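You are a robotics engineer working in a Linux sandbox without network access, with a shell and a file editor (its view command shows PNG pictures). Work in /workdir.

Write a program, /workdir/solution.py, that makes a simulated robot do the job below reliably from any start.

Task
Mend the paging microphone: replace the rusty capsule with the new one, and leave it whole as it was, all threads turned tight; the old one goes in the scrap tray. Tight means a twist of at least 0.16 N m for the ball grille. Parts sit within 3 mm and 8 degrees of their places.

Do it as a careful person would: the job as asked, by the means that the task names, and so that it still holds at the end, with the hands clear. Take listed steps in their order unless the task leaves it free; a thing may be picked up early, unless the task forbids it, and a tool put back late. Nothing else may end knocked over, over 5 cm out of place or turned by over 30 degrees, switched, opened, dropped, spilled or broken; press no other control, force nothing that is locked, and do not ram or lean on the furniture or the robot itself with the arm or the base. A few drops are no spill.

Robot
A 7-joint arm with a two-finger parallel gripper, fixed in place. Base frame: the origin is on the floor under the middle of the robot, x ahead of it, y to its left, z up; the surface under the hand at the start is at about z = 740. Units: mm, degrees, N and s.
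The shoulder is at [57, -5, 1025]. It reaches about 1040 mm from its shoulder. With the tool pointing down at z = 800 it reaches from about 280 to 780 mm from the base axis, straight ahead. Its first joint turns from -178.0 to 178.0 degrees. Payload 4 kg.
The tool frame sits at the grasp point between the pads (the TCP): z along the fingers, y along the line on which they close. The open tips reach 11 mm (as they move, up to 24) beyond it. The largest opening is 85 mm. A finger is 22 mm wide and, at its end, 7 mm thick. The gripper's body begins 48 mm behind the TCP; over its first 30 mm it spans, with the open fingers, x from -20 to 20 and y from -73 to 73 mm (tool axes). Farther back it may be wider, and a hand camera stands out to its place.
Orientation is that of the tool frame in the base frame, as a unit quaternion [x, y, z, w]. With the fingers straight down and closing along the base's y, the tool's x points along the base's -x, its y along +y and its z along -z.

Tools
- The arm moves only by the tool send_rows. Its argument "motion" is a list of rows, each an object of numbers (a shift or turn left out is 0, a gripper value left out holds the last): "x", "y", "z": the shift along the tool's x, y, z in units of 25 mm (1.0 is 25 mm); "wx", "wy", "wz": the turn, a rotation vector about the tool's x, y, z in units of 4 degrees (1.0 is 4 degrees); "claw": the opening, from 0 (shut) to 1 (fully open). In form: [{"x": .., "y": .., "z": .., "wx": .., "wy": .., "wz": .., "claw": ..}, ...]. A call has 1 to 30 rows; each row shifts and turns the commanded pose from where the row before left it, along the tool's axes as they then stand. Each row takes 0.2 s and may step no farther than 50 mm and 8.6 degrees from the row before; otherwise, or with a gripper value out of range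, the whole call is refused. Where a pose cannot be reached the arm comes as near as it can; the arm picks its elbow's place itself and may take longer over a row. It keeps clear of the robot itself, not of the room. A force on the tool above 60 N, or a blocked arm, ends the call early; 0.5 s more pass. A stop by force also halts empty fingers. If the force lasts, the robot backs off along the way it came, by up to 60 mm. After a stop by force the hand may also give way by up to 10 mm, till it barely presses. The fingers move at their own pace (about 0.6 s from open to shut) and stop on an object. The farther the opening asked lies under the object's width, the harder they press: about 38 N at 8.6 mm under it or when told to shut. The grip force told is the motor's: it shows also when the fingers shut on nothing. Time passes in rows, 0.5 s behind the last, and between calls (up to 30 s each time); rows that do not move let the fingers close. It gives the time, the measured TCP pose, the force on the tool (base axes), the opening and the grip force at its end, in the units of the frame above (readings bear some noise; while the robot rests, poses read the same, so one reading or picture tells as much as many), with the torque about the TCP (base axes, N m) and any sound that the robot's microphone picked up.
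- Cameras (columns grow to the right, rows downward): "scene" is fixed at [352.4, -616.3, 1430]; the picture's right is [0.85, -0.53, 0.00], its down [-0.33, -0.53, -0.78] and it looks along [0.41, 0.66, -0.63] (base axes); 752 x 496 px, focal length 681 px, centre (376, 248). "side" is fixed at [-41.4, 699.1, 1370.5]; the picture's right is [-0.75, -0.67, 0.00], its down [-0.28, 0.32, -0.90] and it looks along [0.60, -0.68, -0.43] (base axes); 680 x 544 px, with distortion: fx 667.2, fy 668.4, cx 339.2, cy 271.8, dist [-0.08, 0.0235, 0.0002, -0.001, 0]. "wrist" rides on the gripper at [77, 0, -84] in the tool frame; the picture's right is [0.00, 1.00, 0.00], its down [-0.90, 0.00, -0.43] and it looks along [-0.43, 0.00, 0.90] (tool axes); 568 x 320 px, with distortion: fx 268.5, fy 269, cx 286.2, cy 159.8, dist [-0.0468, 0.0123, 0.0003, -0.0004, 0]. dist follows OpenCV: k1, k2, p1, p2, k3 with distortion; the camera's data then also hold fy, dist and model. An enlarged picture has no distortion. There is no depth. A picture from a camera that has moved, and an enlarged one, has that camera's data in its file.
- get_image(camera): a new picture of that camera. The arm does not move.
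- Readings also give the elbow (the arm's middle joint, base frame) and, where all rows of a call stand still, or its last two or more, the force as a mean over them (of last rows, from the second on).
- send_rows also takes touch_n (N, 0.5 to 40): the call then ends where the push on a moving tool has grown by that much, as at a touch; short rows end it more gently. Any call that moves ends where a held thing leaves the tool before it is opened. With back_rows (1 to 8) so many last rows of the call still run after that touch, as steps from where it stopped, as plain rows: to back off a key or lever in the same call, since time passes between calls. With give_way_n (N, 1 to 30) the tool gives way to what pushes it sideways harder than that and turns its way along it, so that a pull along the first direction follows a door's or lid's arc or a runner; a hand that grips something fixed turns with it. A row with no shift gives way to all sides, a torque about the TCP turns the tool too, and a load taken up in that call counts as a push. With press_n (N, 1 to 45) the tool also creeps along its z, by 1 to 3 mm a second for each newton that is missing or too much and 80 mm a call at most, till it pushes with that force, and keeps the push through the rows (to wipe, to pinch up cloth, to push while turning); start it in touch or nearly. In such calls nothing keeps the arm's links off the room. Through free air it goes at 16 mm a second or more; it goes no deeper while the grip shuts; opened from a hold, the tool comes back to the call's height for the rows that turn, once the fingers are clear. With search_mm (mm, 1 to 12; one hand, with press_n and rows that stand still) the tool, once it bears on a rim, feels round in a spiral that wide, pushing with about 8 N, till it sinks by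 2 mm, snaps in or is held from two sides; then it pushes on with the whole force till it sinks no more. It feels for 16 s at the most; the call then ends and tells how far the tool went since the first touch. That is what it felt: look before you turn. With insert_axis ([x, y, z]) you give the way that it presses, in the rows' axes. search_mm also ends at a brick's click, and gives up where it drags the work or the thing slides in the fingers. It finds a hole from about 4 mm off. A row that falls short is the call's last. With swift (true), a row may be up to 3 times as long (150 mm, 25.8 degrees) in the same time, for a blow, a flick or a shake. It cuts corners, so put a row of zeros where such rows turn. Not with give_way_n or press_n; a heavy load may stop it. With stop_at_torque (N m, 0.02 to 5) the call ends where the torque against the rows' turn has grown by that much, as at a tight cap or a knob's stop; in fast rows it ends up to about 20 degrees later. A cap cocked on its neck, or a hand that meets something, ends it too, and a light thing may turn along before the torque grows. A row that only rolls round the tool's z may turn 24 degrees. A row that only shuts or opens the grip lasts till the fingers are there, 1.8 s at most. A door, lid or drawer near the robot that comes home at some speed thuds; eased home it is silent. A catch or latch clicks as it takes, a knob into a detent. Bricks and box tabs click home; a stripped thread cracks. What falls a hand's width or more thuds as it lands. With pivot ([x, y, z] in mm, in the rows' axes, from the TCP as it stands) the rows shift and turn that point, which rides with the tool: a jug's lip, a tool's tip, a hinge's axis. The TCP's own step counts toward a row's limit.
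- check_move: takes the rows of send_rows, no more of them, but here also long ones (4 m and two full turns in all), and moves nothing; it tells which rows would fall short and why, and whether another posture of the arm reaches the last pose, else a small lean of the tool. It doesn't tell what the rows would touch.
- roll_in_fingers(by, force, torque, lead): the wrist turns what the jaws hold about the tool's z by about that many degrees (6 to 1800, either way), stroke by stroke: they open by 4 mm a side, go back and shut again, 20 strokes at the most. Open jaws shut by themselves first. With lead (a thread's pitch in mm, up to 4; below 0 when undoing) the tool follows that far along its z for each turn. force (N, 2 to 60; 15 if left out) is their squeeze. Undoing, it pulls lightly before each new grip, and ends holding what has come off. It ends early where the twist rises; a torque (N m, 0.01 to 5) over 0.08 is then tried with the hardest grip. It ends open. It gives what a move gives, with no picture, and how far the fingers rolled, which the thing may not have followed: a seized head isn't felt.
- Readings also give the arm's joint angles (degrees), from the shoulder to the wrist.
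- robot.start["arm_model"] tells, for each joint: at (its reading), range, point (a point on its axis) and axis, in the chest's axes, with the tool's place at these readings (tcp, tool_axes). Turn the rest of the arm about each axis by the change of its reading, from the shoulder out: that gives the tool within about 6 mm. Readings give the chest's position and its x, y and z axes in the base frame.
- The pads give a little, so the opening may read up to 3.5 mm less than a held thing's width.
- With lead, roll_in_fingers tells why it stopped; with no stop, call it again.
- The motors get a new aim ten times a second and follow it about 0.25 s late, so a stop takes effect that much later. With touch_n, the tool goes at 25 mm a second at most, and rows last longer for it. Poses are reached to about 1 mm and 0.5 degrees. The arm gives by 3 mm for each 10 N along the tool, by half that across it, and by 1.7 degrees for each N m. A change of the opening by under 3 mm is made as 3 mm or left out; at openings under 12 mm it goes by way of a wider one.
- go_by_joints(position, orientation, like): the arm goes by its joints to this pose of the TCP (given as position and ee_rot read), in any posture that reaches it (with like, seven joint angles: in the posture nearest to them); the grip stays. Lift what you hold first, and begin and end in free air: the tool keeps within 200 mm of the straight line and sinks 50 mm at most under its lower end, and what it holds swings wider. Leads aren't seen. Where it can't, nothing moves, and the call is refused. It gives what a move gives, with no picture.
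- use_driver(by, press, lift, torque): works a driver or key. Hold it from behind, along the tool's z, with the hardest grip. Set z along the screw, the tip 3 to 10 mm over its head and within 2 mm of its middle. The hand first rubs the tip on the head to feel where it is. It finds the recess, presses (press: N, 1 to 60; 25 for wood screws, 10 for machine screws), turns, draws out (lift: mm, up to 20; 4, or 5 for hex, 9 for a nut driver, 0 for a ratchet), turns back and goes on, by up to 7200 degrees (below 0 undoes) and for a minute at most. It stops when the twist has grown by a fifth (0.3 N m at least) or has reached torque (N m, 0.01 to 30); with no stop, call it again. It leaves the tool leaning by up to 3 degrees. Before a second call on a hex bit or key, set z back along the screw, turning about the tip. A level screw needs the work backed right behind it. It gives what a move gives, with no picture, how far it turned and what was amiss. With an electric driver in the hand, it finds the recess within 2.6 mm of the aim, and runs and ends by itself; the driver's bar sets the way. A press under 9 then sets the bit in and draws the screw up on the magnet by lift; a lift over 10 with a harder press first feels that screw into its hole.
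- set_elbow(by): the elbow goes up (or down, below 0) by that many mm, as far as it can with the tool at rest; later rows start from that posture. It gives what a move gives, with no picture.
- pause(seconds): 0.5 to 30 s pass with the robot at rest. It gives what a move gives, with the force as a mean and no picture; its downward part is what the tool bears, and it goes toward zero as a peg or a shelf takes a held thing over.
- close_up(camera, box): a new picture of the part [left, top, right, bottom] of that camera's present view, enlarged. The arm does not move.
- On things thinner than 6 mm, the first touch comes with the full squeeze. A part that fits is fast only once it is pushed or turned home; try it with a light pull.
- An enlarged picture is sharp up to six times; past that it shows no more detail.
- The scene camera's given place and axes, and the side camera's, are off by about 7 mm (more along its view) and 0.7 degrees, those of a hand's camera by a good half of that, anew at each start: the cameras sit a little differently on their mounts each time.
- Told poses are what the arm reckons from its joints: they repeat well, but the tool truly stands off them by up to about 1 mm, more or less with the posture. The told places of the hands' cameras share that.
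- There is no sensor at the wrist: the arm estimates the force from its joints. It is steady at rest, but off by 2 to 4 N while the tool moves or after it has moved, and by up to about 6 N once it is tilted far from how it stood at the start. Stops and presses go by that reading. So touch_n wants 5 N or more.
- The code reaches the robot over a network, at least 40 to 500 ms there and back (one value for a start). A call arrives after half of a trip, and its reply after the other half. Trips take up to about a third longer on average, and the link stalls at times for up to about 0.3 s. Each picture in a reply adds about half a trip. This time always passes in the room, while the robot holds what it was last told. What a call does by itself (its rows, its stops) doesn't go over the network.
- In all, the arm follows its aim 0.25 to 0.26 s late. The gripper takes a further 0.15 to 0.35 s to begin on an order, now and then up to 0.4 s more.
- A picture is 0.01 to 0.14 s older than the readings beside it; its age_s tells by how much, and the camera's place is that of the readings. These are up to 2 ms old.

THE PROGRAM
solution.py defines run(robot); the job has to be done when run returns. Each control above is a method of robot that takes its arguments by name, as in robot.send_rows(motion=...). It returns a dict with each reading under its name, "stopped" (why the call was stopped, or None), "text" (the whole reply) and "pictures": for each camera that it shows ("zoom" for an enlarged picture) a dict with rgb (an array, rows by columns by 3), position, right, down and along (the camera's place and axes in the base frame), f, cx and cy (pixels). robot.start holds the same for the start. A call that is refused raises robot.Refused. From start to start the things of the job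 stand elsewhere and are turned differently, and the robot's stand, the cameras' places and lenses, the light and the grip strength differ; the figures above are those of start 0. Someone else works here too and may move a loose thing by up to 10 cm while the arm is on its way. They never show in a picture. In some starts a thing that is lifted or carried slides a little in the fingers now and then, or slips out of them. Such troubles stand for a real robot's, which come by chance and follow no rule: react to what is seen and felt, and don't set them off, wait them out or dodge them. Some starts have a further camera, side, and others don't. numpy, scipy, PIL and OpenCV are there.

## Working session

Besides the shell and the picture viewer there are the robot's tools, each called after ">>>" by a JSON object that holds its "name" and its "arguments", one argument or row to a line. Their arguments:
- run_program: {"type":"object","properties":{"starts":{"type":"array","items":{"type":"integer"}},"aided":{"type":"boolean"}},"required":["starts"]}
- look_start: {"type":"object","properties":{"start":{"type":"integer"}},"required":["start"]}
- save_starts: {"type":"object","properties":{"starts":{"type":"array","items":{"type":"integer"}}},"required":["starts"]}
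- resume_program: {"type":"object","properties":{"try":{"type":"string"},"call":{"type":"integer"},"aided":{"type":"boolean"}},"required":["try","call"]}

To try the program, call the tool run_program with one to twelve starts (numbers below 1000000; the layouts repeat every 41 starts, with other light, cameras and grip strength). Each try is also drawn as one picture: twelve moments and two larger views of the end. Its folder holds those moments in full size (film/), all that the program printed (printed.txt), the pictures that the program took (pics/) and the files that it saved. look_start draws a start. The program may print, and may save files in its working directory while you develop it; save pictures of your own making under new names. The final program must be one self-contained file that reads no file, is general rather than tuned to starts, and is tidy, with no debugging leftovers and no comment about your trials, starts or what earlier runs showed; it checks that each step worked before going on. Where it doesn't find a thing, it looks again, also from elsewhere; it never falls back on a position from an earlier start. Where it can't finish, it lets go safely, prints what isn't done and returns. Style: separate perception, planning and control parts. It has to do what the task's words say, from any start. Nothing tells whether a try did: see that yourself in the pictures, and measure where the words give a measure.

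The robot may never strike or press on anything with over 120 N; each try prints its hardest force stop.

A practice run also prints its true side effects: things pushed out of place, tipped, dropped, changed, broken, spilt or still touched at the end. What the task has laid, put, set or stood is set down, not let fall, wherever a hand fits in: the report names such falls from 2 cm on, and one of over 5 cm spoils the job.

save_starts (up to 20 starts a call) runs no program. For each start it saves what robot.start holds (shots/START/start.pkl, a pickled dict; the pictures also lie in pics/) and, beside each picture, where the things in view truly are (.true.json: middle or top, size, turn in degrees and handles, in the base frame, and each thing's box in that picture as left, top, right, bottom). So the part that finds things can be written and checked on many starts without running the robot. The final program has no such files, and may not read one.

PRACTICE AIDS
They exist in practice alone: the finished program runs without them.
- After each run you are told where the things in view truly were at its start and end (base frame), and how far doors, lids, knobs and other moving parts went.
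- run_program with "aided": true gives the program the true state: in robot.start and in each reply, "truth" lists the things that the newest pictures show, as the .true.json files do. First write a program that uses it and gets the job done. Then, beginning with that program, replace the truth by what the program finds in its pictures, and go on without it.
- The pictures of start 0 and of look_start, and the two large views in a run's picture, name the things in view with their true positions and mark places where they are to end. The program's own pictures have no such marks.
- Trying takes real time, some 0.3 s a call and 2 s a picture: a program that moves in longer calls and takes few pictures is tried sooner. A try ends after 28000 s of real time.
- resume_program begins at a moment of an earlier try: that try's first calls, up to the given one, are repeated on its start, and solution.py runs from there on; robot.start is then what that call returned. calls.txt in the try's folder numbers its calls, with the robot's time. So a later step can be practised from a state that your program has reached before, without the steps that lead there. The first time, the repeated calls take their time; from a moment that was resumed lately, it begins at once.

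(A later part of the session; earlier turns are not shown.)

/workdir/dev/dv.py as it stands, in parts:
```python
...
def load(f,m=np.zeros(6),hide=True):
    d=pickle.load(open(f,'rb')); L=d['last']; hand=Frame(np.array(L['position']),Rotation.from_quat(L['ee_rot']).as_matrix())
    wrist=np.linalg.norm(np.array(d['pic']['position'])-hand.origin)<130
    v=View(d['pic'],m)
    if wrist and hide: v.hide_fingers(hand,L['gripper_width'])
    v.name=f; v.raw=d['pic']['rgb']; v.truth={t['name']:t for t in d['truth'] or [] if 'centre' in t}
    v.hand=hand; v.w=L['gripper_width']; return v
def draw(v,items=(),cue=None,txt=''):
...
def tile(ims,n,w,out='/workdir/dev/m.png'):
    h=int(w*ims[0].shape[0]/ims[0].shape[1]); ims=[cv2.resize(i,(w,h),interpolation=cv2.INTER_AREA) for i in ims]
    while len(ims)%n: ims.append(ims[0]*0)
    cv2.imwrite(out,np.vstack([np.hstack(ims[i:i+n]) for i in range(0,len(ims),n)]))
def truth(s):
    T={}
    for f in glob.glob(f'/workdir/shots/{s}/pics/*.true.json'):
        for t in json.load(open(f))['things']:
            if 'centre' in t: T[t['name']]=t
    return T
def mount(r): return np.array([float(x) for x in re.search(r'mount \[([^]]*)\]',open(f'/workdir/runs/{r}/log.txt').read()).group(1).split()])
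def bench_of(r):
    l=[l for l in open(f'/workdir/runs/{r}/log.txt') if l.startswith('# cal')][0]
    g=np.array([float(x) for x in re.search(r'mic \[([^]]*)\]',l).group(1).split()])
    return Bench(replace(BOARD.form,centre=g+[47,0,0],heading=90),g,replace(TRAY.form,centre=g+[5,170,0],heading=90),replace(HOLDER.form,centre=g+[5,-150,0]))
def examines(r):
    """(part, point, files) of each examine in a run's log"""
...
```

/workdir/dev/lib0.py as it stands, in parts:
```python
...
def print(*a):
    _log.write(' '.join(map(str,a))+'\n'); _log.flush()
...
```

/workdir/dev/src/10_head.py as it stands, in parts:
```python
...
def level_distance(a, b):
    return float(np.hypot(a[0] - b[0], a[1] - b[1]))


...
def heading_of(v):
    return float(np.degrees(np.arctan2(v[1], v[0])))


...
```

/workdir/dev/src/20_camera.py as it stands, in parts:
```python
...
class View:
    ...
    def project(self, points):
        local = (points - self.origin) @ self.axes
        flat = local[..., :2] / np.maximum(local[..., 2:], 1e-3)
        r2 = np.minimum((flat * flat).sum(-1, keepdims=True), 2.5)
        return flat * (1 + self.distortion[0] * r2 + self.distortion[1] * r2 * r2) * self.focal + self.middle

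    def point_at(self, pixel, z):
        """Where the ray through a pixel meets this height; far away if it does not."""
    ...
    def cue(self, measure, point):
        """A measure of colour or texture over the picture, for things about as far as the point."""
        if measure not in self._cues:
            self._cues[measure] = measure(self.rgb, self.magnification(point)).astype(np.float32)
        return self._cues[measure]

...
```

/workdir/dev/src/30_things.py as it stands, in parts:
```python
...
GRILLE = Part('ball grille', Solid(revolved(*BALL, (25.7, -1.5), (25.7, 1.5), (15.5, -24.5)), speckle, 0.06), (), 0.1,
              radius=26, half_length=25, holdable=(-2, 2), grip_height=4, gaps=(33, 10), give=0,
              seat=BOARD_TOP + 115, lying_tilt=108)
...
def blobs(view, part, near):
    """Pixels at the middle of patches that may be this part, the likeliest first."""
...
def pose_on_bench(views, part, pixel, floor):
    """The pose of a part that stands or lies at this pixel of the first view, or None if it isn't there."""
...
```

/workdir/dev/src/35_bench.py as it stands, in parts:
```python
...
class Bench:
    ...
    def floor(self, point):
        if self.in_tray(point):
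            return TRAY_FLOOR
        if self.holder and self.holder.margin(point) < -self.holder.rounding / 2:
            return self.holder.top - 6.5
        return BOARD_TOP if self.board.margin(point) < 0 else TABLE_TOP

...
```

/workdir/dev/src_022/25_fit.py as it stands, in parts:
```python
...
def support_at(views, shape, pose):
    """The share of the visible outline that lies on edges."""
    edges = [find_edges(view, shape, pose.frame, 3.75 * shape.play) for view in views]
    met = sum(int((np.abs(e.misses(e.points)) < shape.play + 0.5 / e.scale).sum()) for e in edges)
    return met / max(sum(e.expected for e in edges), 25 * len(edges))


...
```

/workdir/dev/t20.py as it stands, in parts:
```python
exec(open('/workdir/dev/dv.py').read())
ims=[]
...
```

View /workdir/dev/m.png

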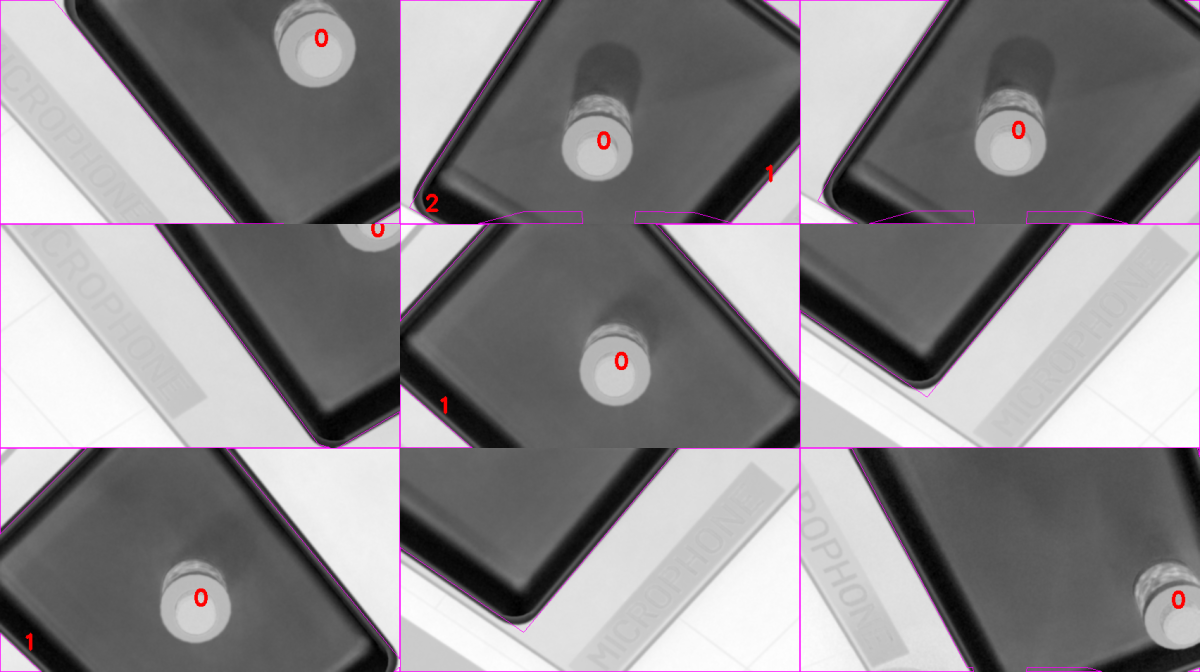

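>>> {"name": "run_program", "arguments": {
  "starts": [103,104,105,106,107,109,110,111,112],
  "aided": true
}}

```text
start 103: the program ran to its end; ended at 950 s after 513 calls; force stops 0; side effects: none; picture: runs/025_start103/film.png
truly, at the start (base frame, mm): new capsule middle [631.0, -422.0, 759.0], turned 89.0 degrees; ball grille middle [635.0, -220.0, 863.0], turned -90.0 degrees; scrap tray top [640.0, -50.0, 753.0], turned -90.0 degrees
truly, at the end (base frame, mm): foam liner middle [636.0, -221.0, 860.0], turned 150.0 degrees; new capsule middle [635.0, -220.0, 855.0], turned 77.0 degrees; ball grille middle [498.0, -102.0, 764.0], turned 174.0 degrees; rusty capsule middle [639.0, -46.0, 763.0], turned 15.0 degrees; scrap tray top [640.0, -49.0, 753.0], turned -90.0 degrees; paging microphone middle [635.0, -220.0, 797.0], turned -90.0 degrees; microphone board middle [680.0, -220.0, 744.0], turned -90.0 degrees; capsule holder middle [640.0, -370.0, 754.0], turned -90.0 degrees; scrap tray middle [640.0, -49.0, 760.0], turned -90.0 degrees
Mishap: sabotage
Mishap: sabotage
Mishap: sabotage
Mishap: the new capsule has been moved
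Mishap: the ball grille did not slide over the foam liner
Mishap: the ball grille did not slide over the foam liner
Mishap: the ball grille did not slide over the foam liner
Mishap: the ball grille did not slide over the foam liner
Not done: the ball grille is not on; the ball grille is not tight.

start 104: the program ran to its end; ended at 702 s after 407 calls; force stops 0; side effects: paging grille on the floor; picture: runs/025_start104/film.png
truly, at the start (base frame, mm): new capsule middle [590.0, -320.0, 769.0], turned -90.0 degrees; ball grille middle [585.0, -170.0, 863.0], turned -90.0 degrees; scrap tray top [590.0, 0.0, 753.0], turned -90.0 degrees; paging microphone middle [585.0, -170.0, 797.0], turned -90.0 degrees; capsule holder middle [590.0, -320.0, 754.0], turned -90.0 degrees; microphone board middle [630.0, -170.0, 744.0], turned -90.0 degrees; scrap tray middle [590.0, 0.0, 760.0], turned -90.0 degrees; microphone leaflet middle [885.0, -194.0, 873.0], turned -89.0 degrees
truly, at the end (base frame, mm): foam liner middle [585.0, -170.0, 860.0], turned 145.0 degrees; new capsule middle [585.0, -170.0, 855.0], turned -79.0 degrees; ball grille middle [337.0, -291.0, 24.0], turned 78.0 degrees; rusty capsule middle [591.0, -1.0, 763.0], turned -160.0 degrees; scrap tray top [590.0, 0.0, 753.0], turned -90.0 degrees; paging microphone middle [585.0, -170.0, 797.0], turned -90.0 degrees; microphone board middle [630.0, -170.0, 744.0], turned -90.0 degrees; capsule holder middle [590.0, -320.0, 754.0], turned -90.0 degrees; scrap tray middle [590.0, 0.0, 760.0], turned -90.0 degrees
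Mishap: stopped in row 20: the held thing left the tool; the commanded pose is now the measured one
Mishap: stopped in row 6: the held thing left the tool; the commanded pose is now the measured one
Mishap: sabotage
Mishap: the ball grille is nowhere to be seen
Mishap: the ball grille is nowhere to be seen
Mishap: the ball grille is nowhere to be seen
Mishap: the ball grille is nowhere to be seen
Not done: the ball grille is not on; the ball grille is not tight.

start 105: the program ran to its end; ended at 1222 s after 645 calls; force stops 0; side effects: paging dead was dropped, not set down; picture: runs/025_start105/film.png
truly, at the start (base frame, mm): new capsule middle [540.0, -220.0, 769.0], turned -90.0 degrees; ball grille middle [535.0, -70.0, 863.0], turned -90.0 degrees; scrap tray top [540.0, 100.0, 753.0], turned -90.0 degrees; capsule holder middle [540.0, -220.0, 754.0], turned -90.0 degrees; paging microphone middle [535.0, -70.0, 797.0], turned -90.0 degrees; microphone board middle [580.0, -70.0, 744.0], turned -90.0 degrees
truly, at the end (base frame, mm): foam liner middle [535.0, -70.0, 860.0], turned 152.0 degrees; new capsule middle [535.0, -70.0, 855.0], turned -82.0 degrees; ball grille middle [398.0, 50.0, 764.0], turned -46.0 degrees; rusty capsule middle [525.0, 58.0, 763.0], turned 91.0 degrees; scrap tray top [540.0, 100.0, 753.0], turned -90.0 degrees; paging microphone middle [535.0, -70.0, 797.0], turned -90.0 degrees; microphone board middle [580.0, -70.0, 744.0], turned -90.0 degrees; capsule holder middle [540.0, -220.0, 754.0], turned -90.0 degrees; scrap tray middle [540.0, 100.0, 760.0], turned -90.0 degrees
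Mishap: sabotage
Mishap: a move was refused (it found no way there; nothing moved)
Mishap: sabotage
Mishap: sabotage
Mishap: the rusty capsule is nowhere to be seen
Mishap: stopped in row 2: the held thing left the tool; the commanded pose is now the measured one
Mishap: the ball grille has been moved
Mishap: the ball grille has been moved
Mishap: the ball grille has been moved
Mishap: the ball grille did not slide over the foam liner
Mishap: the ball grille did not slide over the foam liner
Mishap: the ball grille did not slide over the foam liner
Mishap: the ball grille did not slide over the foam liner
Not done: the ball grille is not on; the ball grille is not tight.

start 106: the program ran to its end; ended at 854 s after 534 calls; force stops 0; side effects: none; picture: runs/025_start106/film.png
truly, at the start (base frame, mm): new capsule middle [598.0, -452.0, 759.0], turned -79.0 degrees; ball grille middle [585.0, -270.0, 863.0], turned -90.0 degrees; scrap tray top [590.0, -100.0, 753.0], turned -90.0 degrees; paging microphone middle [585.0, -270.0, 797.0], turned -90.0 degrees; capsule holder middle [590.0, -420.0, 754.0], turned -90.0 degrees; microphone board middle [630.0, -270.0, 744.0], turned -90.0 degrees; scrap tray middle [590.0, -100.0, 760.0], turned -90.0 degrees
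truly, at the end (base frame, mm): foam liner middle [586.0, -270.0, 860.0], turned 148.0 degrees; new capsule middle [585.0, -270.0, 855.0], turned -167.0 degrees; ball grille middle [366.0, -133.0, 764.0], turned -100.0 degrees; rusty capsule middle [593.0, -91.0, 763.0], turned 149.0 degrees; scrap tray top [590.0, -94.0, 753.0], turned -94.0 degrees; paging microphone middle [585.0, -270.0, 797.0], turned -90.0 degrees; microphone board middle [630.0, -270.0, 744.0], turned -90.0 degrees; capsule holder middle [590.0, -420.0, 754.0], turned -90.0 degrees; scrap tray middle [590.0, -94.0, 760.0], turned -94.0 degrees
Mishap: sabotage
Mishap: sabotage
Mishap: sabotage
Mishap: the ball grille is nowhere to be seen
Mishap: the ball grille is nowhere to be seen
Mishap: the ball grille is nowhere to be seen
Mishap: the ball grille is nowhere to be seen
Not done: the ball grille is not on; the ball grille is not tight.

start 107: the program ran to its end; ended at 775 s after 475 calls; force stops 0; side effects: none; picture: runs/025_start107/film.png
truly, at the start (base frame, mm): new capsule middle [650.0, -358.0, 759.0], turned -116.0 degrees; ball grille middle [635.0, -170.0, 863.0], turned -90.0 degrees; scrap tray top [640.0, 0.0, 753.0], turned -90.0 degrees; paging microphone middle [635.0, -170.0, 797.0], turned -90.0 degrees; scrap tray middle [640.0, 0.0, 760.0], turned -90.0 degrees; microphone board middle [680.0, -170.0, 744.0], turned -90.0 degrees; capsule holder middle [640.0, -319.0, 754.0], turned -90.0 degrees
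truly, at the end (base frame, mm): foam liner middle [635.0, -170.0, 860.0], turned 153.0 degrees; new capsule middle [635.0, -169.0, 855.0], turned -160.0 degrees; ball grille middle [501.0, -39.0, 764.0], turned 165.0 degrees; rusty capsule middle [640.0, 1.0, 768.0], turned -79.0 degrees; scrap tray top [640.0, 0.0, 753.0], turned -90.0 degrees; paging microphone middle [635.0, -169.0, 797.0], turned -90.0 degrees; microphone board middle [680.0, -170.0, 744.0], turned -90.0 degrees; capsule holder middle [640.0, -319.0, 754.0], turned -90.0 degrees; scrap tray middle [640.0, 0.0, 760.0], turned -90.0 degrees
Mishap: sabotage
Mishap: sabotage
Mishap: sabotage
Mishap: the ball grille has been moved
Mishap: the ball grille did not slide over the foam liner
Mishap: the ball grille did not slide over the foam liner
Mishap: the ball grille did not slide over the foam liner
Mishap: the ball grille did not slide over the foam liner
Not done: the ball grille is not on; the ball grille is not tight.

start 109: the program ran to its end; ended at 695 s after 420 calls; force stops 0; side effects: none; picture: runs/025_start109/film.png
truly, at the start (base frame, mm): new capsule middle [682.0, -318.0, 759.0], turned 33.0 degrees; ball grille middle [685.0, -120.0, 863.0], turned -90.0 degrees; scrap tray top [690.0, 50.0, 753.0], turned -90.0 degrees; paging microphone middle [685.0, -120.0, 797.0], turned -90.0 degrees; capsule holder middle [690.0, -270.0, 754.0], turned -90.0 degrees; microphone board middle [730.0, -120.0, 744.0], turned -90.0 degrees; scrap tray middle [690.0, 50.0, 760.0], turned -90.0 degrees
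truly, at the end (base frame, mm): new capsule middle [685.0, -121.0, 855.0], turned 103.0 degrees; ball grille middle [685.0, -121.0, 863.0], turned -41.0 degrees; rusty capsule middle [691.0, 47.0, 763.0], turned -15.0 degrees; scrap tray top [691.0, 50.0, 753.0], turned -89.0 degrees; paging microphone middle [685.0, -121.0, 797.0], turned -90.0 degrees; microphone board middle [730.0, -120.0, 744.0], turned -90.0 degrees; capsule holder middle [690.0, -270.0, 754.0], turned -90.0 degrees; scrap tray middle [691.0, 50.0, 760.0], turned -89.0 degrees
Mishap: sabotage
Mishap: sabotage
Mishap: sabotage
Mishap: the foam liner did not slide over the capsule
Mishap: the ball grille has been moved
The microphone is mended.

start 110: the program ran to its end; ended at 883 s after 521 calls; force stops 0; side effects: none; picture: runs/025_start110/film.png
truly, at the start (base frame, mm): new capsule middle [744.0, -294.0, 759.0], turned -81.0 degrees; ball grille middle [685.0, -70.0, 863.0], turned -90.0 degrees; scrap tray top [690.0, 100.0, 753.0], turned -90.0 degrees; paging microphone middle [685.0, -70.0, 797.0], turned -90.0 degrees; scrap tray middle [690.0, 100.0, 760.0], turned -90.0 degrees
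truly, at the end (base frame, mm): foam liner middle [685.0, -70.0, 860.0], turned 114.0 degrees; new capsule middle [685.0, -70.0, 855.0], turned -120.0 degrees; ball grille middle [585.0, 40.0, 764.0], turned -22.0 degrees; rusty capsule middle [691.0, 101.0, 768.0], turned -28.0 degrees; scrap tray top [690.0, 100.0, 753.0], turned -90.0 degrees; paging microphone middle [685.0, -70.0, 797.0], turned -90.0 degrees; microphone board middle [730.0, -70.0, 744.0], turned -90.0 degrees; capsule holder middle [690.0, -220.0, 754.0], turned -90.0 degrees; scrap tray middle [690.0, 100.0, 760.0], turned -90.0 degrees
Mishap: sabotage
Mishap: sabotage
Mishap: sabotage
Mishap: the foam liner did not slide over the capsule
Mishap: stopped in row 2: the held thing left the tool; the commanded pose is now the measured one
Mishap: stopped in row 1: the held thing left the tool; the commanded pose is now the measured one
Mishap: the ball grille is nowhere to be seen
Mishap: the ball grille is nowhere to be seen
Mishap: the ball grille is nowhere to be seen
Mishap: the ball grille is nowhere to be seen
Not done: the ball grille is not on; the ball grille is not tight.

start 111: the program ran to its end; ended at 759 s after 455 calls; force stops 0; side effects: none; picture: runs/025_start111/film.png
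truly, at the start (base frame, mm): new capsule middle [698.0, -218.0, 759.0], turned -92.0 degrees; ball grille middle [685.0, -120.0, 863.0], turned -90.0 degrees; scrap tray top [690.0, 50.0, 753.0], turned -90.0 degrees; paging microphone middle [685.0, -120.0, 797.0], turned -90.0 degrees; scrap tray middle [690.0, 50.0, 760.0], turned -90.0 degrees
truly, at the end (base frame, mm): foam liner middle [686.0, -119.0, 860.0], turned -169.0 degrees; new capsule middle [686.0, -120.0, 855.0], turned -128.0 degrees; ball grille middle [476.0, 4.0, 764.0], turned -17.0 degrees; rusty capsule middle [689.0, 50.0, 768.0], turned -57.0 degrees; scrap tray top [690.0, 50.0, 753.0], turned -90.0 degrees; paging microphone middle [686.0, -120.0, 797.0], turned -90.0 degrees; microphone board middle [730.0, -120.0, 744.0], turned -90.0 degrees; capsule holder middle [690.0, -270.0, 754.0], turned -90.0 degrees; scrap tray middle [690.0, 50.0, 760.0], turned -90.0 degrees
Mishap: sabotage
Mishap: sabotage
Mishap: sabotage
Mishap: the ball grille is nowhere to be seen
Mishap: the ball grille is nowhere to be seen
Mishap: the ball grille is nowhere to be seen
Mishap: the ball grille is nowhere to be seen
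Not done: the ball grille is not on; the ball grille is not tight.

start 112: the program ran to its end; ended at 364 s after 191 calls; force stops 0; side effects: paging capsule is still touched; picture: runs/025_start112/film.png
truly, at the start (base frame, mm): new capsule middle [536.0, -260.0, 759.0], turned -87.0 degrees; ball grille middle [535.0, -170.0, 863.0], turned -90.0 degrees; scrap tray top [540.0, 0.0, 753.0], turned -90.0 degrees; paging microphone middle [535.0, -170.0, 797.0], turned -90.0 degrees; capsule holder middle [540.0, -320.0, 754.0], turned -90.0 degrees; microphone board middle [580.0, -170.0, 744.0], turned -90.0 degrees; scrap tray middle [540.0, 0.0, 760.0], turned -90.0 degrees
truly, at the end (base frame, mm): foam liner middle [404.0, -296.0, 754.0], turned -130.0 degrees; new capsule middle [534.0, -261.0, 1120.0], turned 174.0 degrees; ball grille middle [410.0, -50.0, 764.0], turned -175.0 degrees; rusty capsule middle [539.0, -1.0, 768.0], turned -69.0 degrees; scrap tray top [540.0, 0.0, 753.0], turned -90.0 degrees; paging microphone middle [535.0, -170.0, 797.0], turned -90.0 degrees; capsule holder middle [540.0, -320.0, 754.0], turned -90.0 degrees; microphone board middle [580.0, -170.0, 744.0], turned -90.0 degrees; microphone leaflet middle [844.0, -170.0, 873.0], turned -90.0 degrees
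Mishap: sabotage
Mishap: sabotage
Mishap: sabotage
Mishap: there is no room to set the new capsule down
Mishap: there is no room to set the new capsule down
Mishap: there is no room to set the new capsule down
Mishap: there is no room to set the new capsule down
Mishap: there is no room to set the new capsule down
Mishap: there is no room to set the new capsule down
Mishap: there is no room to set the new capsule down
Mishap: there is no room to set the new capsule down
Not done: the new capsule is not fitted; the foam liner is not on; the ball grille is not on; the ball grille is not tight.
```

```bash
cd /workdir && cat > dev/t21.py <<'E'
exec(open('/workdir/dev/dv.py').read())
import os
ims=[]
for d in sorted(glob.glob('/workdir/runs/025_*')):
    r=os.path.basename(d); B=bench_of(r); seen=set()
    for part,pt,fs in examines(r):
        if part is GRILLE and fs:
            V=[load(f,mount(r)) for f in fs[-2:]]; t=V[-1].truth.get('ball grille')
            if not t or level_distance(t['centre'],V[-1].point_at(V[-1].size/2,765))>40 or (tuple(t['centre']),t['tilt']) in seen: continue
            seen.add((tuple(t['centre']),t['tilt'])); c=np.array(t['centre'],float)
            px=blobs(V[0],GRILLE,pt); p=pose_on_bench(V,GRILLE,px[0],B.floor(c)) if px and len(V)==2 else None
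            print(len(ims),r,t['centre'],t['tilt'],len(V),len(px),p and (p.centre-c,round(p.tilt),round(heading_of(p.axis)),[support_at([v],GRILLE.shape,p) for v in V]))
            if p is None or abs(p.tilt-t['tilt'])>12:
                for v in V:
                    u=np.clip(v.project(c).astype(int),[130,130],v.size-130); cut=lambda im: im[u[1]-130:u[1]+130,u[0]-130:u[0]+130]
                    ims+=[cut(draw(v,[(GRILLE.shape,p)] if p else [])),cut(draw(v,cue=v.cue(speckle,c)))]
tile(ims[:32],8,165)
E
python3 dev/t21.py
```

```text
0 025_start103 [418.0, -117.0, 764.0] 143 2 1 (array([-0.52, -0.9 ,  2.39]), 33, -150, [0.37, 0.57])
4 025_start103 [497.0, -98.0, 764.0] 180 2 1 (array([ 0.65, -0.44,  1.  ]), 0, 0, [0.88, 0.66])
8 025_start103 [500.0, -96.0, 764.0] 180 2 1 (array([ 0.36, -0.77,  1.  ]), 0, 0, [0.75, 0.65])
12 025_start105 [493.0, 17.0, 773.0] 143 2 2 (array([ 1.77, -1.57,  4.15]), 36, -72, [0.4, 0.73])
16 025_start105 [399.0, 53.0, 764.0] 180 2 2 (array([-0.19,  0.15,  1.  ]), 0, 0, [0.7, 0.77])
20 025_start105 [397.0, 51.0, 764.0] 180 2 2 (array([ 0.46, -0.18,  1.  ]), 0, 0, [0.72, 0.64])
24 025_start105 [397.0, 50.0, 764.0] 180 2 2 (array([ 0.14, -0.12,  1.  ]), 0, 0, [0.81, 0.73])
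28 025_start106 [366.0, -133.0, 764.0] 143 2 1 None
32 025_start107 [539.0, -37.0, 764.0] 142 2 1 None
36 025_start107 [498.0, -45.0, 764.0] 180 2 2 (array([-0.82,  0.4 ,  1.  ]), 0, 0, [0.61, 0.52])
40 025_start107 [497.0, -45.0, 764.0] 180 2 1 (array([-0.16,  0.77,  1.  ]), 0, 0, [0.67, 0.67])
44 025_start107 [498.0, -42.0, 764.0] 180 2 2 (array([-0.56,  1.4 ,  1.  ]), 0, 0, [0.72, 0.63])
48 025_start109 [577.0, -1.0, 764.0] 108 2 3 (array([ 0.67, -0.98, -0.68]), 108, 4, [0.52, 0.68])
48 025_start109 [548.0, 0.0, 764.0] 108 2 1 (array([-0.31, -1.65, -1.72]), 105, -112, [0.57, 0.64])
48 025_start109 [547.0, -3.0, 764.0] 0 2 1 (array([ 0.86, -0.94,  1.  ]), 0, 0, [0.67, 0.67])
48 025_start109 [501.0, -63.0, 764.0] 0 2 1 (array([ 0.8, -0.6,  1. ]), 0, 0, [0.56, 0.64])
48 025_start110 [585.0, 40.0, 764.0] 142 2 2 (array([-0.61,  1.16,  1.46]), 36, -107, [0.4, 0.36])
52 025_start111 [476.0, 4.0, 764.0] 143 2 1 None
```

View /workdir/dev/m.png

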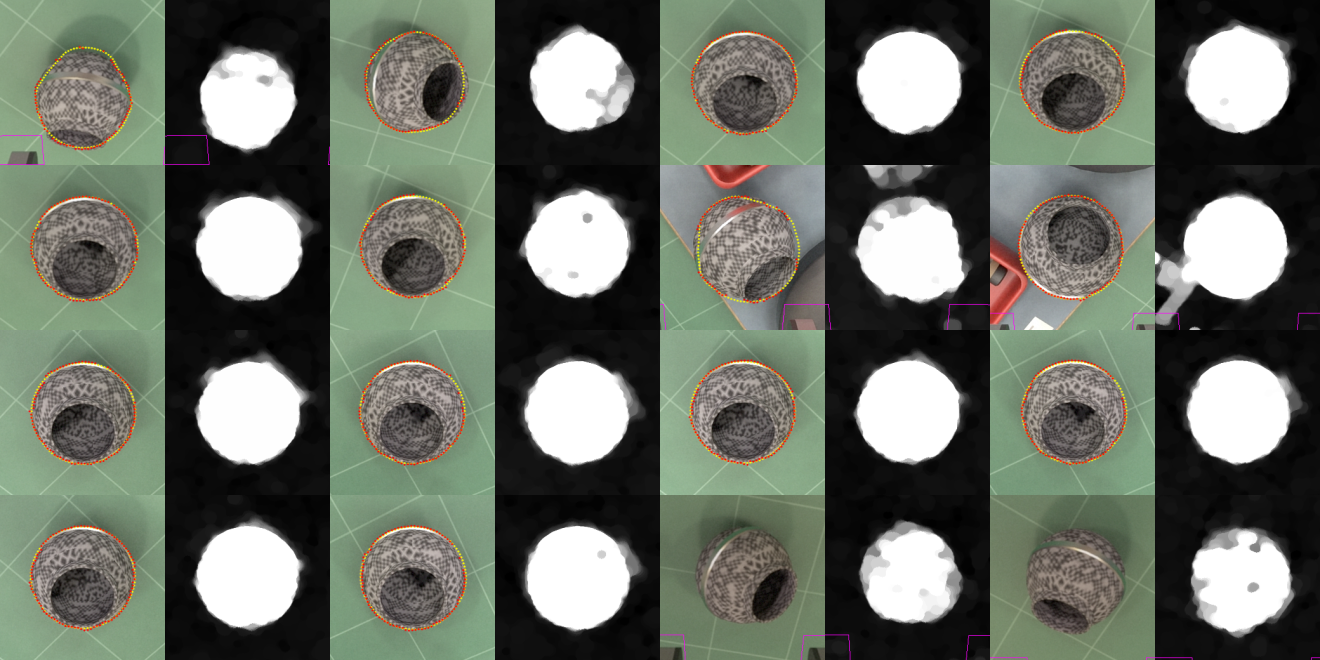

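```bash
cd /workdir; ls; ls dev dev/src; wc -l dev/src/*; cat dev/build.sh; cat dev/src/10_head* dev/src/20_camera* dev/src/25_fit*
```

```text
__pycache__
dev
pics
runs
shots
solution.py
start0
dev:
build.sh
common.py
dv.py
e.py
e1.py
e10.py
e11.py
e12.py
e13.py
e14.py
e15.py
e2.py
e3.py
e4.py
e5.py
e6.py
e7.py
e8.py
e9.py
ed.py
hook.py
hook2.py
hook3.py
kin.py
lg.sh
lib0.py
lib1.py
m.png
m2.png
mm.py
mont.py
mounts.pkl
ov.py
p0.py
sab.sh
scene0.png
scene1.png
side0.png
side1.png
src
src_022
sub.py
summ.py
t1.py
t10.py
t11.py
t12.py
t13.py
t14.py
t15.py
t16.py
t17.py
t18.py
t19.py
t2.py
t20.py
t21.py
t3.py
t4.py
t5.py
t6.py
t7.py
t8.py
t9.py
wrist0.png
wrist1.png

dev/src:
10_head.py
20_camera.py
25_fit.py
30_things.py
35_bench.py
38_eyes.py
40_paths.py
42_hand.py
44_grasps.py
50_arm.py
60_carrier.py
62_scout.py
70_job.py
  108 dev/src/10_head.py
  146 dev/src/20_camera.py
  147 dev/src/25_fit.py
  257 dev/src/30_things.py
   88 dev/src/35_bench.py
   37 dev/src/38_eyes.py
   50 dev/src/40_paths.py
   90 dev/src/42_hand.py
  162 dev/src/44_grasps.py
  125 dev/src/50_arm.py
   83 dev/src/60_carrier.py
  147 dev/src/62_scout.py
  361 dev/src/70_job.py
 1801 total
#!/bin/bash
# build.sh [final | hook | experiment.py]
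cd /workdir
case "$1" in
 final) cat dev/src/*.py > solution.py;;
 hook) cat dev/src/*.py dev/hook.py $(ls dev/hook2.py 2>/dev/null) > solution.py;;
 *) cat dev/src/*.py $1 dev/hook.py > solution.py;;
esac
python3 -m py_compile solution.py && wc -l solution.py
"""Mends the paging microphone: grille off, foam off, rusty capsule to the scrap tray,
new capsule in, foam on, grille screwed tight.

Lengths are in mm, angles in degrees, forces in N; places are in the base frame.
"""
import itertools
import re
from collections import Counter
from contextlib import suppress
from copy import copy
from dataclasses import dataclass, field, replace
from functools import cache
from typing import Callable

import cv2
import numpy as np
from scipy.spatial.transform import Rotation

UP = np.array([0.0, 0.0, 1.0])


def unit(v):
    v = np.asarray(v, float)
    return v / np.maximum(np.linalg.norm(v, axis=-1, keepdims=True), 1e-9)


def at_height(point, z):
    return np.array([point[0], point[1], z], float)


def level_distance(a, b):
    return float(np.hypot(a[0] - b[0], a[1] - b[1]))


def bearing(degrees):
    """The level unit vector at this angle from the base's x."""
    return np.array([np.cos(np.radians(degrees)), np.sin(np.radians(degrees)), 0.0])


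def heading_of(v):
    return float(np.degrees(np.arctan2(v[1], v[0])))


def angle_between(a, b):
    return float(np.degrees(np.arccos(np.clip(unit(a) @ unit(b), -1, 1))))


def wrapped(degrees):
    return (degrees + 180) % 360 - 180


def rotation(vector):
    """The matrix of a rotation vector in degrees."""
    return Rotation.from_rotvec(np.asarray(vector, float), degrees=True).as_matrix()


def rotation_vector(matrix):
    return Rotation.from_matrix(matrix).as_rotvec(degrees=True)


def swing(a, b):
    """The shortest rotation that takes direction a to direction b."""
    return rotation(unit(np.cross(a, b)) * angle_between(a, b))


def frame_about(axis):
    """Axes (as columns) whose third one is the given axis."""
    first = unit(np.cross(axis, [0.0, 1.0, 0.0] if abs(axis[2]) > 0.7 else UP))
    return np.column_stack([first, np.cross(axis, first), axis])


@dataclass(frozen=True)
class Pose:
    """Where a round part is: its middle, and its axis from its lower to its upper end."""
    centre: np.ndarray
    axis: np.ndarray = field(default_factory=UP.copy)

    @property
    def tilt(self):
        return angle_between(self.axis, UP)

    @property
    def frame(self):
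        return Frame(self.centre, frame_about(self.axis))


@dataclass(frozen=True)
class Frame:
    """A pose of the tool: the TCP, and the tool's axes as columns."""
    origin: np.ndarray
    axes: np.ndarray

    def shifted(self, by):
        return Frame(self.origin + by, self.axes)

    def at_height(self, z):
        return Frame(at_height(self.origin, z), self.axes)

    def points(self, local):
        return local @ self.axes.T + self.origin

    def to_base(self, pose):
        return Pose(self.points(pose.centre), self.axes @ pose.axis)

    def to_tool(self, pose):
        return Pose((pose.centre - self.origin) @ self.axes, pose.axis @ self.axes)


# ======================================================================================
# Perception: pictures
# ======================================================================================

def fingertip_reach(width):
    """How far the fingertips stand beyond the TCP at this opening."""
    return float(np.interp(width, [0, 20, 35, 50, 66, 85], [23.7, 23.5, 22.3, 20.2, 16.8, 11.0]))


def box_corners(xs, ys, zs):
    return np.array(list(itertools.product(xs, ys, zs)), float)


def sample(image, pixels):
    """Interpolated values of an image at a grid (rows, columns, 2) of pixel positions."""
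    pixels = pixels.astype(np.float32)
    return cv2.remap(image, pixels[..., 0], pixels[..., 1], cv2.INTER_LINEAR, borderMode=cv2.BORDER_REPLICATE)


def morph(image, operation, pixels, form=cv2.MORPH_ELLIPSE):
    size = 2 * max(1, round(pixels / 2)) + 1
    return cv2.morphologyEx(image, operation, cv2.getStructuringElement(form, (size, size)))


class View:
    """A picture and its camera. The mount (shift and turn in the camera's axes) corrects its told pose."""

    def __init__(self, picture, mount=np.zeros(6)):
        self.rgb = cv2.GaussianBlur(picture['rgb'].astype(np.float32), (0, 0), 0.9)
        self.size = np.array(self.rgb.shape[1::-1])
        self.told = Frame(np.array(picture['position'], float),
                          np.column_stack([picture['right'], picture['down'], picture['along']]))
        self.focal = np.array([picture['f'], picture.get('fy', picture['f'])])
        self.middle = np.array([picture['cx'], picture['cy']]) - 0.5
        self.distortion = picture.get('dist', (0.0, 0.0))
        self.remount(mount)
        self.open = np.ones(self.rgb.shape[:2], np.uint8)
        self._cues = {}

    def remount(self, mount):
        self.mount = mount
        self.origin = self.told.points(mount[:3])
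        self.axes = self.told.axes @ rotation(mount[3:])

    def hull(self, points):
        """A mask of the pixels that the hull of these points covers."""
        pixels = np.clip(self.project(points), -1e4, 1e4).astype(np.int32)
        return cv2.fillConvexPoly(np.zeros_like(self.open), cv2.convexHull(pixels), 1)

    def hide(self, points):
        """Marks what lies behind the hull of these points as not shown."""
        self.open = self.open & (1 - self.hull(points))

    def within(self, mask):
        """The same view, with only the pixels of the mask shown."""
        view = copy(self)
        view.open = self.open & mask
        return view

    def hide_fingers(self, hand, width):
        tip = fingertip_reach(width)
        inner = width / 2 - 1
        for side in (-1, 1):
            pad = box_corners((-13, 13), side * np.array([inner, inner + 11]), (tip + 2, tip - 39))
            back = box_corners((-13, 13), side * np.array([inner, inner + 19]), (tip - 3, tip - 39))
            links = box_corners((-21, 21), side * np.array([inner, inner + 26]), (tip - 33, -60))
            knuckle = box_corners((-21, 21), side * np.array([inner, 75]), (-42, -60))
            self.hide(hand.points(np.vstack([pad, back])))
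            self.hide(hand.points(np.vstack([links, knuckle])))

    def project(self, points):
        local = (points - self.origin) @ self.axes
        flat = local[..., :2] / np.maximum(local[..., 2:], 1e-3)
        r2 = np.minimum((flat * flat).sum(-1, keepdims=True), 2.5)
        return flat * (1 + self.distortion[0] * r2 + self.distortion[1] * r2 * r2) * self.focal + self.middle

    def point_at(self, pixel, z):
        """Where the ray through a pixel meets this height; far away if it does not."""
        flat = warped = (np.asarray(pixel) - self.middle) / self.focal
        for _ in range(5):
            r2 = flat @ flat
            flat = warped / (1 + self.distortion[0] * r2 + self.distortion[1] * r2 * r2)
        ray = self.axes @ np.append(flat, 1)
        return at_height(self.origin + ray * (z - self.origin[2]) / min(ray[2], -1e-3), z)

    def shows(self, pixels):
        """Which of these pixel positions lie in the picture and clear of the fingers."""
        inside = ((pixels > 2) & (pixels < self.size - 3)).all(-1)
        index = np.clip(pixels, 0, self.size - 1).astype(int)
        return inside & (self.open[index[..., 1], index[..., 0]] > 0)

    def magnification(self, point):
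        """Pixels for each mm at this point."""
        return self.focal[0] / np.linalg.norm(point - self.origin)

    def cue(self, measure, point):
        """A measure of colour or texture over the picture, for things about as far as the point."""
        if measure not in self._cues:
            self._cues[measure] = measure(self.rgb, self.magnification(point)).astype(np.float32)
        return self._cues[measure]

    def level(self, measure, points):
        """The middle value of a cue at these points."""
        return float(np.median(sample(self.cue(measure, points[0]), self.project(points)[None])))


def darkness(rgb, _):
    grey = rgb[..., 1:].mean(-1)
    return -grey / (np.percentile(grey, 75) + 10)


def dullness(rgb, _):
    return -np.log(rgb.max(-1) + 12)


def whiteness(rgb, _):
    return np.log(rgb.min(-1) + 12)


def blueness(rgb, _):
    r, g, b = np.moveaxis(rgb, -1, 0)
    return (b - (r + g) / 2) / (b + (r + g) / 2 + 16)


def yellowness(rgb, _):
    r, g, b = np.moveaxis(rgb, -1, 0)
    return (np.minimum(r, 1.3 * g) - b) / (r + b + 16)


def redness(rgb, _):
    r, g, b = np.moveaxis(rgb, -1, 0)
    return (r - np.maximum(g, b)) / (r + np.maximum(g, b) + 16)


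def paleness(rgb, magnification):
    return -redness(rgb, magnification)


def speckle(rgb, magnification):
    """High on the wire mesh of the grille, low on plain faces and on single edges."""
    grey = np.log(rgb.mean(-1) + 12)
    grain = max(4 * magnification, 5)
    rough = morph(grey, cv2.MORPH_CLOSE, grain) - morph(grey, cv2.MORPH_OPEN, grain)
    return np.minimum(morph(morph(rough, cv2.MORPH_CLOSE, 0.75 * grain), cv2.MORPH_OPEN, 1.5 * grain), 0.3)


# ======================================================================================
# Perception: fitting outlines
# ======================================================================================

def circle(radius, z, angles=np.linspace(0, 2 * np.pi, 72, endpoint=False)):
    return np.column_stack([radius * np.cos(angles), radius * np.sin(angles), np.full(len(angles), float(z))])


def revolved(*profile):
    """Points on a surface of revolution, given as (radius, height) pairs."""
    return np.vstack([circle(radius, z) for radius, z in profile])


@dataclass(frozen=True, eq=False)
class Solid:
    """The hull of some points, which a cue sets off from its surroundings by at least the contrast."""
    surface: np.ndarray
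    measure: Callable
    contrast: float
    play: float = 0.4           # how closely its outline is expected to fit

    def outline(self, eye):
        """Points of the outline seen from the eye, and their outward normals; all in the solid's own axes."""
        surface = self.surface
        seen = (surface - eye) @ frame_about(unit(-eye))
        hull = cv2.convexHull((seen[:, :2] / seen[:, 2:]).astype(np.float32), returnPoints=False).ravel()
        loop = np.append(hull, hull[0])
        run = np.append(0, np.cumsum(np.linalg.norm(np.diff(seen[loop, :2] / seen[loop, 2:], axis=0), axis=1)))
        even = np.linspace(0, run[-1], 100, endpoint=False)
        points = np.column_stack([np.interp(even, run, surface[loop, i]) for i in range(3)])
        normals = unit(np.cross(np.roll(points, -1, 0) - np.roll(points, 1, 0), points - eye))
        outward = np.sign(((points - surface.mean(0)) * normals).sum(1))
        return points, normals * outward[:, None]


@dataclass(frozen=True)
class Band:
    """A coloured band round a cylinder."""
    radius: float
    low: float
    high: float
    measure: Callable
    contrast: float
    play: float = 0.4

    def outline(self, eye):
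        facing = np.arctan2(eye[1], eye[0])
        half = np.arccos(min(0.99, self.radius / max(np.hypot(eye[0], eye[1]), 1e-3)))
        angles = facing + np.linspace(-0.8, 0.8, 30) * half
        points, normals = [], []
        for z, sign in ((self.low, -1), (self.high, 1)):
            points.append(circle(self.radius, z, angles))
            across = unit(np.cross(circle(1, 0, angles + np.pi / 2), points[-1] - eye))
            normals.append(across * np.sign(across[:, 2:]) * sign)
            normals.append(circle(1, 0, np.full(15, facing + sign * half)))
            points.append(normals[-1] * self.radius + np.outer(np.linspace(self.low + 1, self.high - 1, 15), UP))
        return np.vstack(points), np.vstack(normals)


@dataclass(frozen=True)
class Edges:
    """The edges found in one view near a shape's outline."""
    view: View
    points: np.ndarray
    pixels: np.ndarray
    normals: np.ndarray
    scale: float
    expected: int

    def misses(self, points):
        """How far (mm) these points lie outside the edges."""
        return ((self.view.project(points) - self.pixels) * self.normals).sum(1)


def find_edges(view, shape, frame, reach):
    """Looks up to `reach` mm to both sides of the outline for the strongest fall of the shape's cue."""
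    points, normals = shape.outline((view.origin - frame.origin) @ frame.axes)
    points, normals = frame.points(points), normals @ frame.axes.T
    pixels = view.project(points)
    outward = view.project(points + 0.1 * normals) - pixels
    scale = np.maximum(np.linalg.norm(outward, axis=1) / 0.1, 1e-3)
    outward = unit(outward)
    span, window = max(3, int(reach * np.median(scale))), max(2, round(0.4 * np.median(scale)))
    steps = np.arange(-span - window, span + window + 1)
    profiles = sample(view.cue(shape.measure, frame.origin), pixels[:, None] + outward[:, None] * steps[:, None])
    kernel = np.concatenate([np.ones(window), [0], -np.ones(window)])[None] / window
    fall = cv2.filter2D(profiles, -1, kernel)[:, window:-window]
    best = np.clip(fall.argmax(1), 1, 2 * span - 1)
    before, peak, after = (fall[np.arange(len(best)), best + k] for k in (-1, 0, 1))
    offset = best - span + np.clip(0.5 * (before - after) / np.minimum(before - 2 * peak + after, -1e-9), -1, 1)
    found = pixels + outward * offset[:, None]
    visible = view.shows(pixels)
    good = visible & view.shows(found) & (peak > shape.contrast)
    return Edges(view, points[good], found[good], (outward / scale[:, None])[good],
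                 float(np.median(scale)), int(visible.sum()))


def support_at(views, shape, pose):
    """The share of the visible outline that lies on edges."""
    edges = [find_edges(view, shape, pose.frame, 3.75 * shape.play) for view in views]
    met = sum(int((np.abs(e.misses(e.points)) < shape.play + 0.5 / e.scale).sum()) for e in edges)
    return met / max(sum(e.expected for e in edges), 25 * len(edges))


@dataclass(frozen=True)
class Fit:
    pose: Pose
    support: float
    mount: np.ndarray


def fit(views, shape, start, shift, turn=0.0, axes=np.eye(3), reach=5.0, remount=0.0):
    """Fits the pose of a shape to its edges in the views.

    `shift` and `turn` tell how far the pose may be from the start, along and about the given axes;
    `remount` tells the same for the camera's mount.
    """
    slack = np.concatenate([np.broadcast_to(shift, 3), np.broadcast_to(turn, 3), np.broadcast_to(remount, 6)])
    free = np.flatnonzero(slack)
    mount = views[0].mount
    state = np.zeros(12)

    def apply(change):
        if np.any(remount):
            for view in views:
                view.remount(mount + change[6:])
        return Pose(start.centre + axes @ change[:3], rotation(axes @ change[3:6]) @ start.axis)

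    def misses(change):
        moved = apply(change)
        spin = swing(pose.axis, moved.axis)
        return np.concatenate([e.misses((e.points - pose.centre) @ spin.T + moved.centre) for e in edges])

    for span in np.geomspace(reach, 3 * shape.play, 5):
        pose = apply(state)
        edges = [find_edges(view, shape, pose.frame, span) for view in views]
        slopes = np.column_stack([(misses(state + 0.05 * np.eye(12)[i]) - misses(state)) / 0.05
                                  for i in free])
        for tolerance in np.geomspace(span, span / 4, 4):
            miss = misses(state)
            weights = 1 / (1 + (miss / tolerance) ** 2) ** 2
            stiffness = slopes.T @ (slopes * weights[:, None]) + np.diag(slack[free] ** -2.0)
            state[free] -= np.linalg.solve(stiffness, slopes.T @ (weights * miss) + state[free] / slack[free] ** 2)
    pose = apply(state)
    return Fit(pose, support_at(views, shape, pose), mount + state[6:])
```

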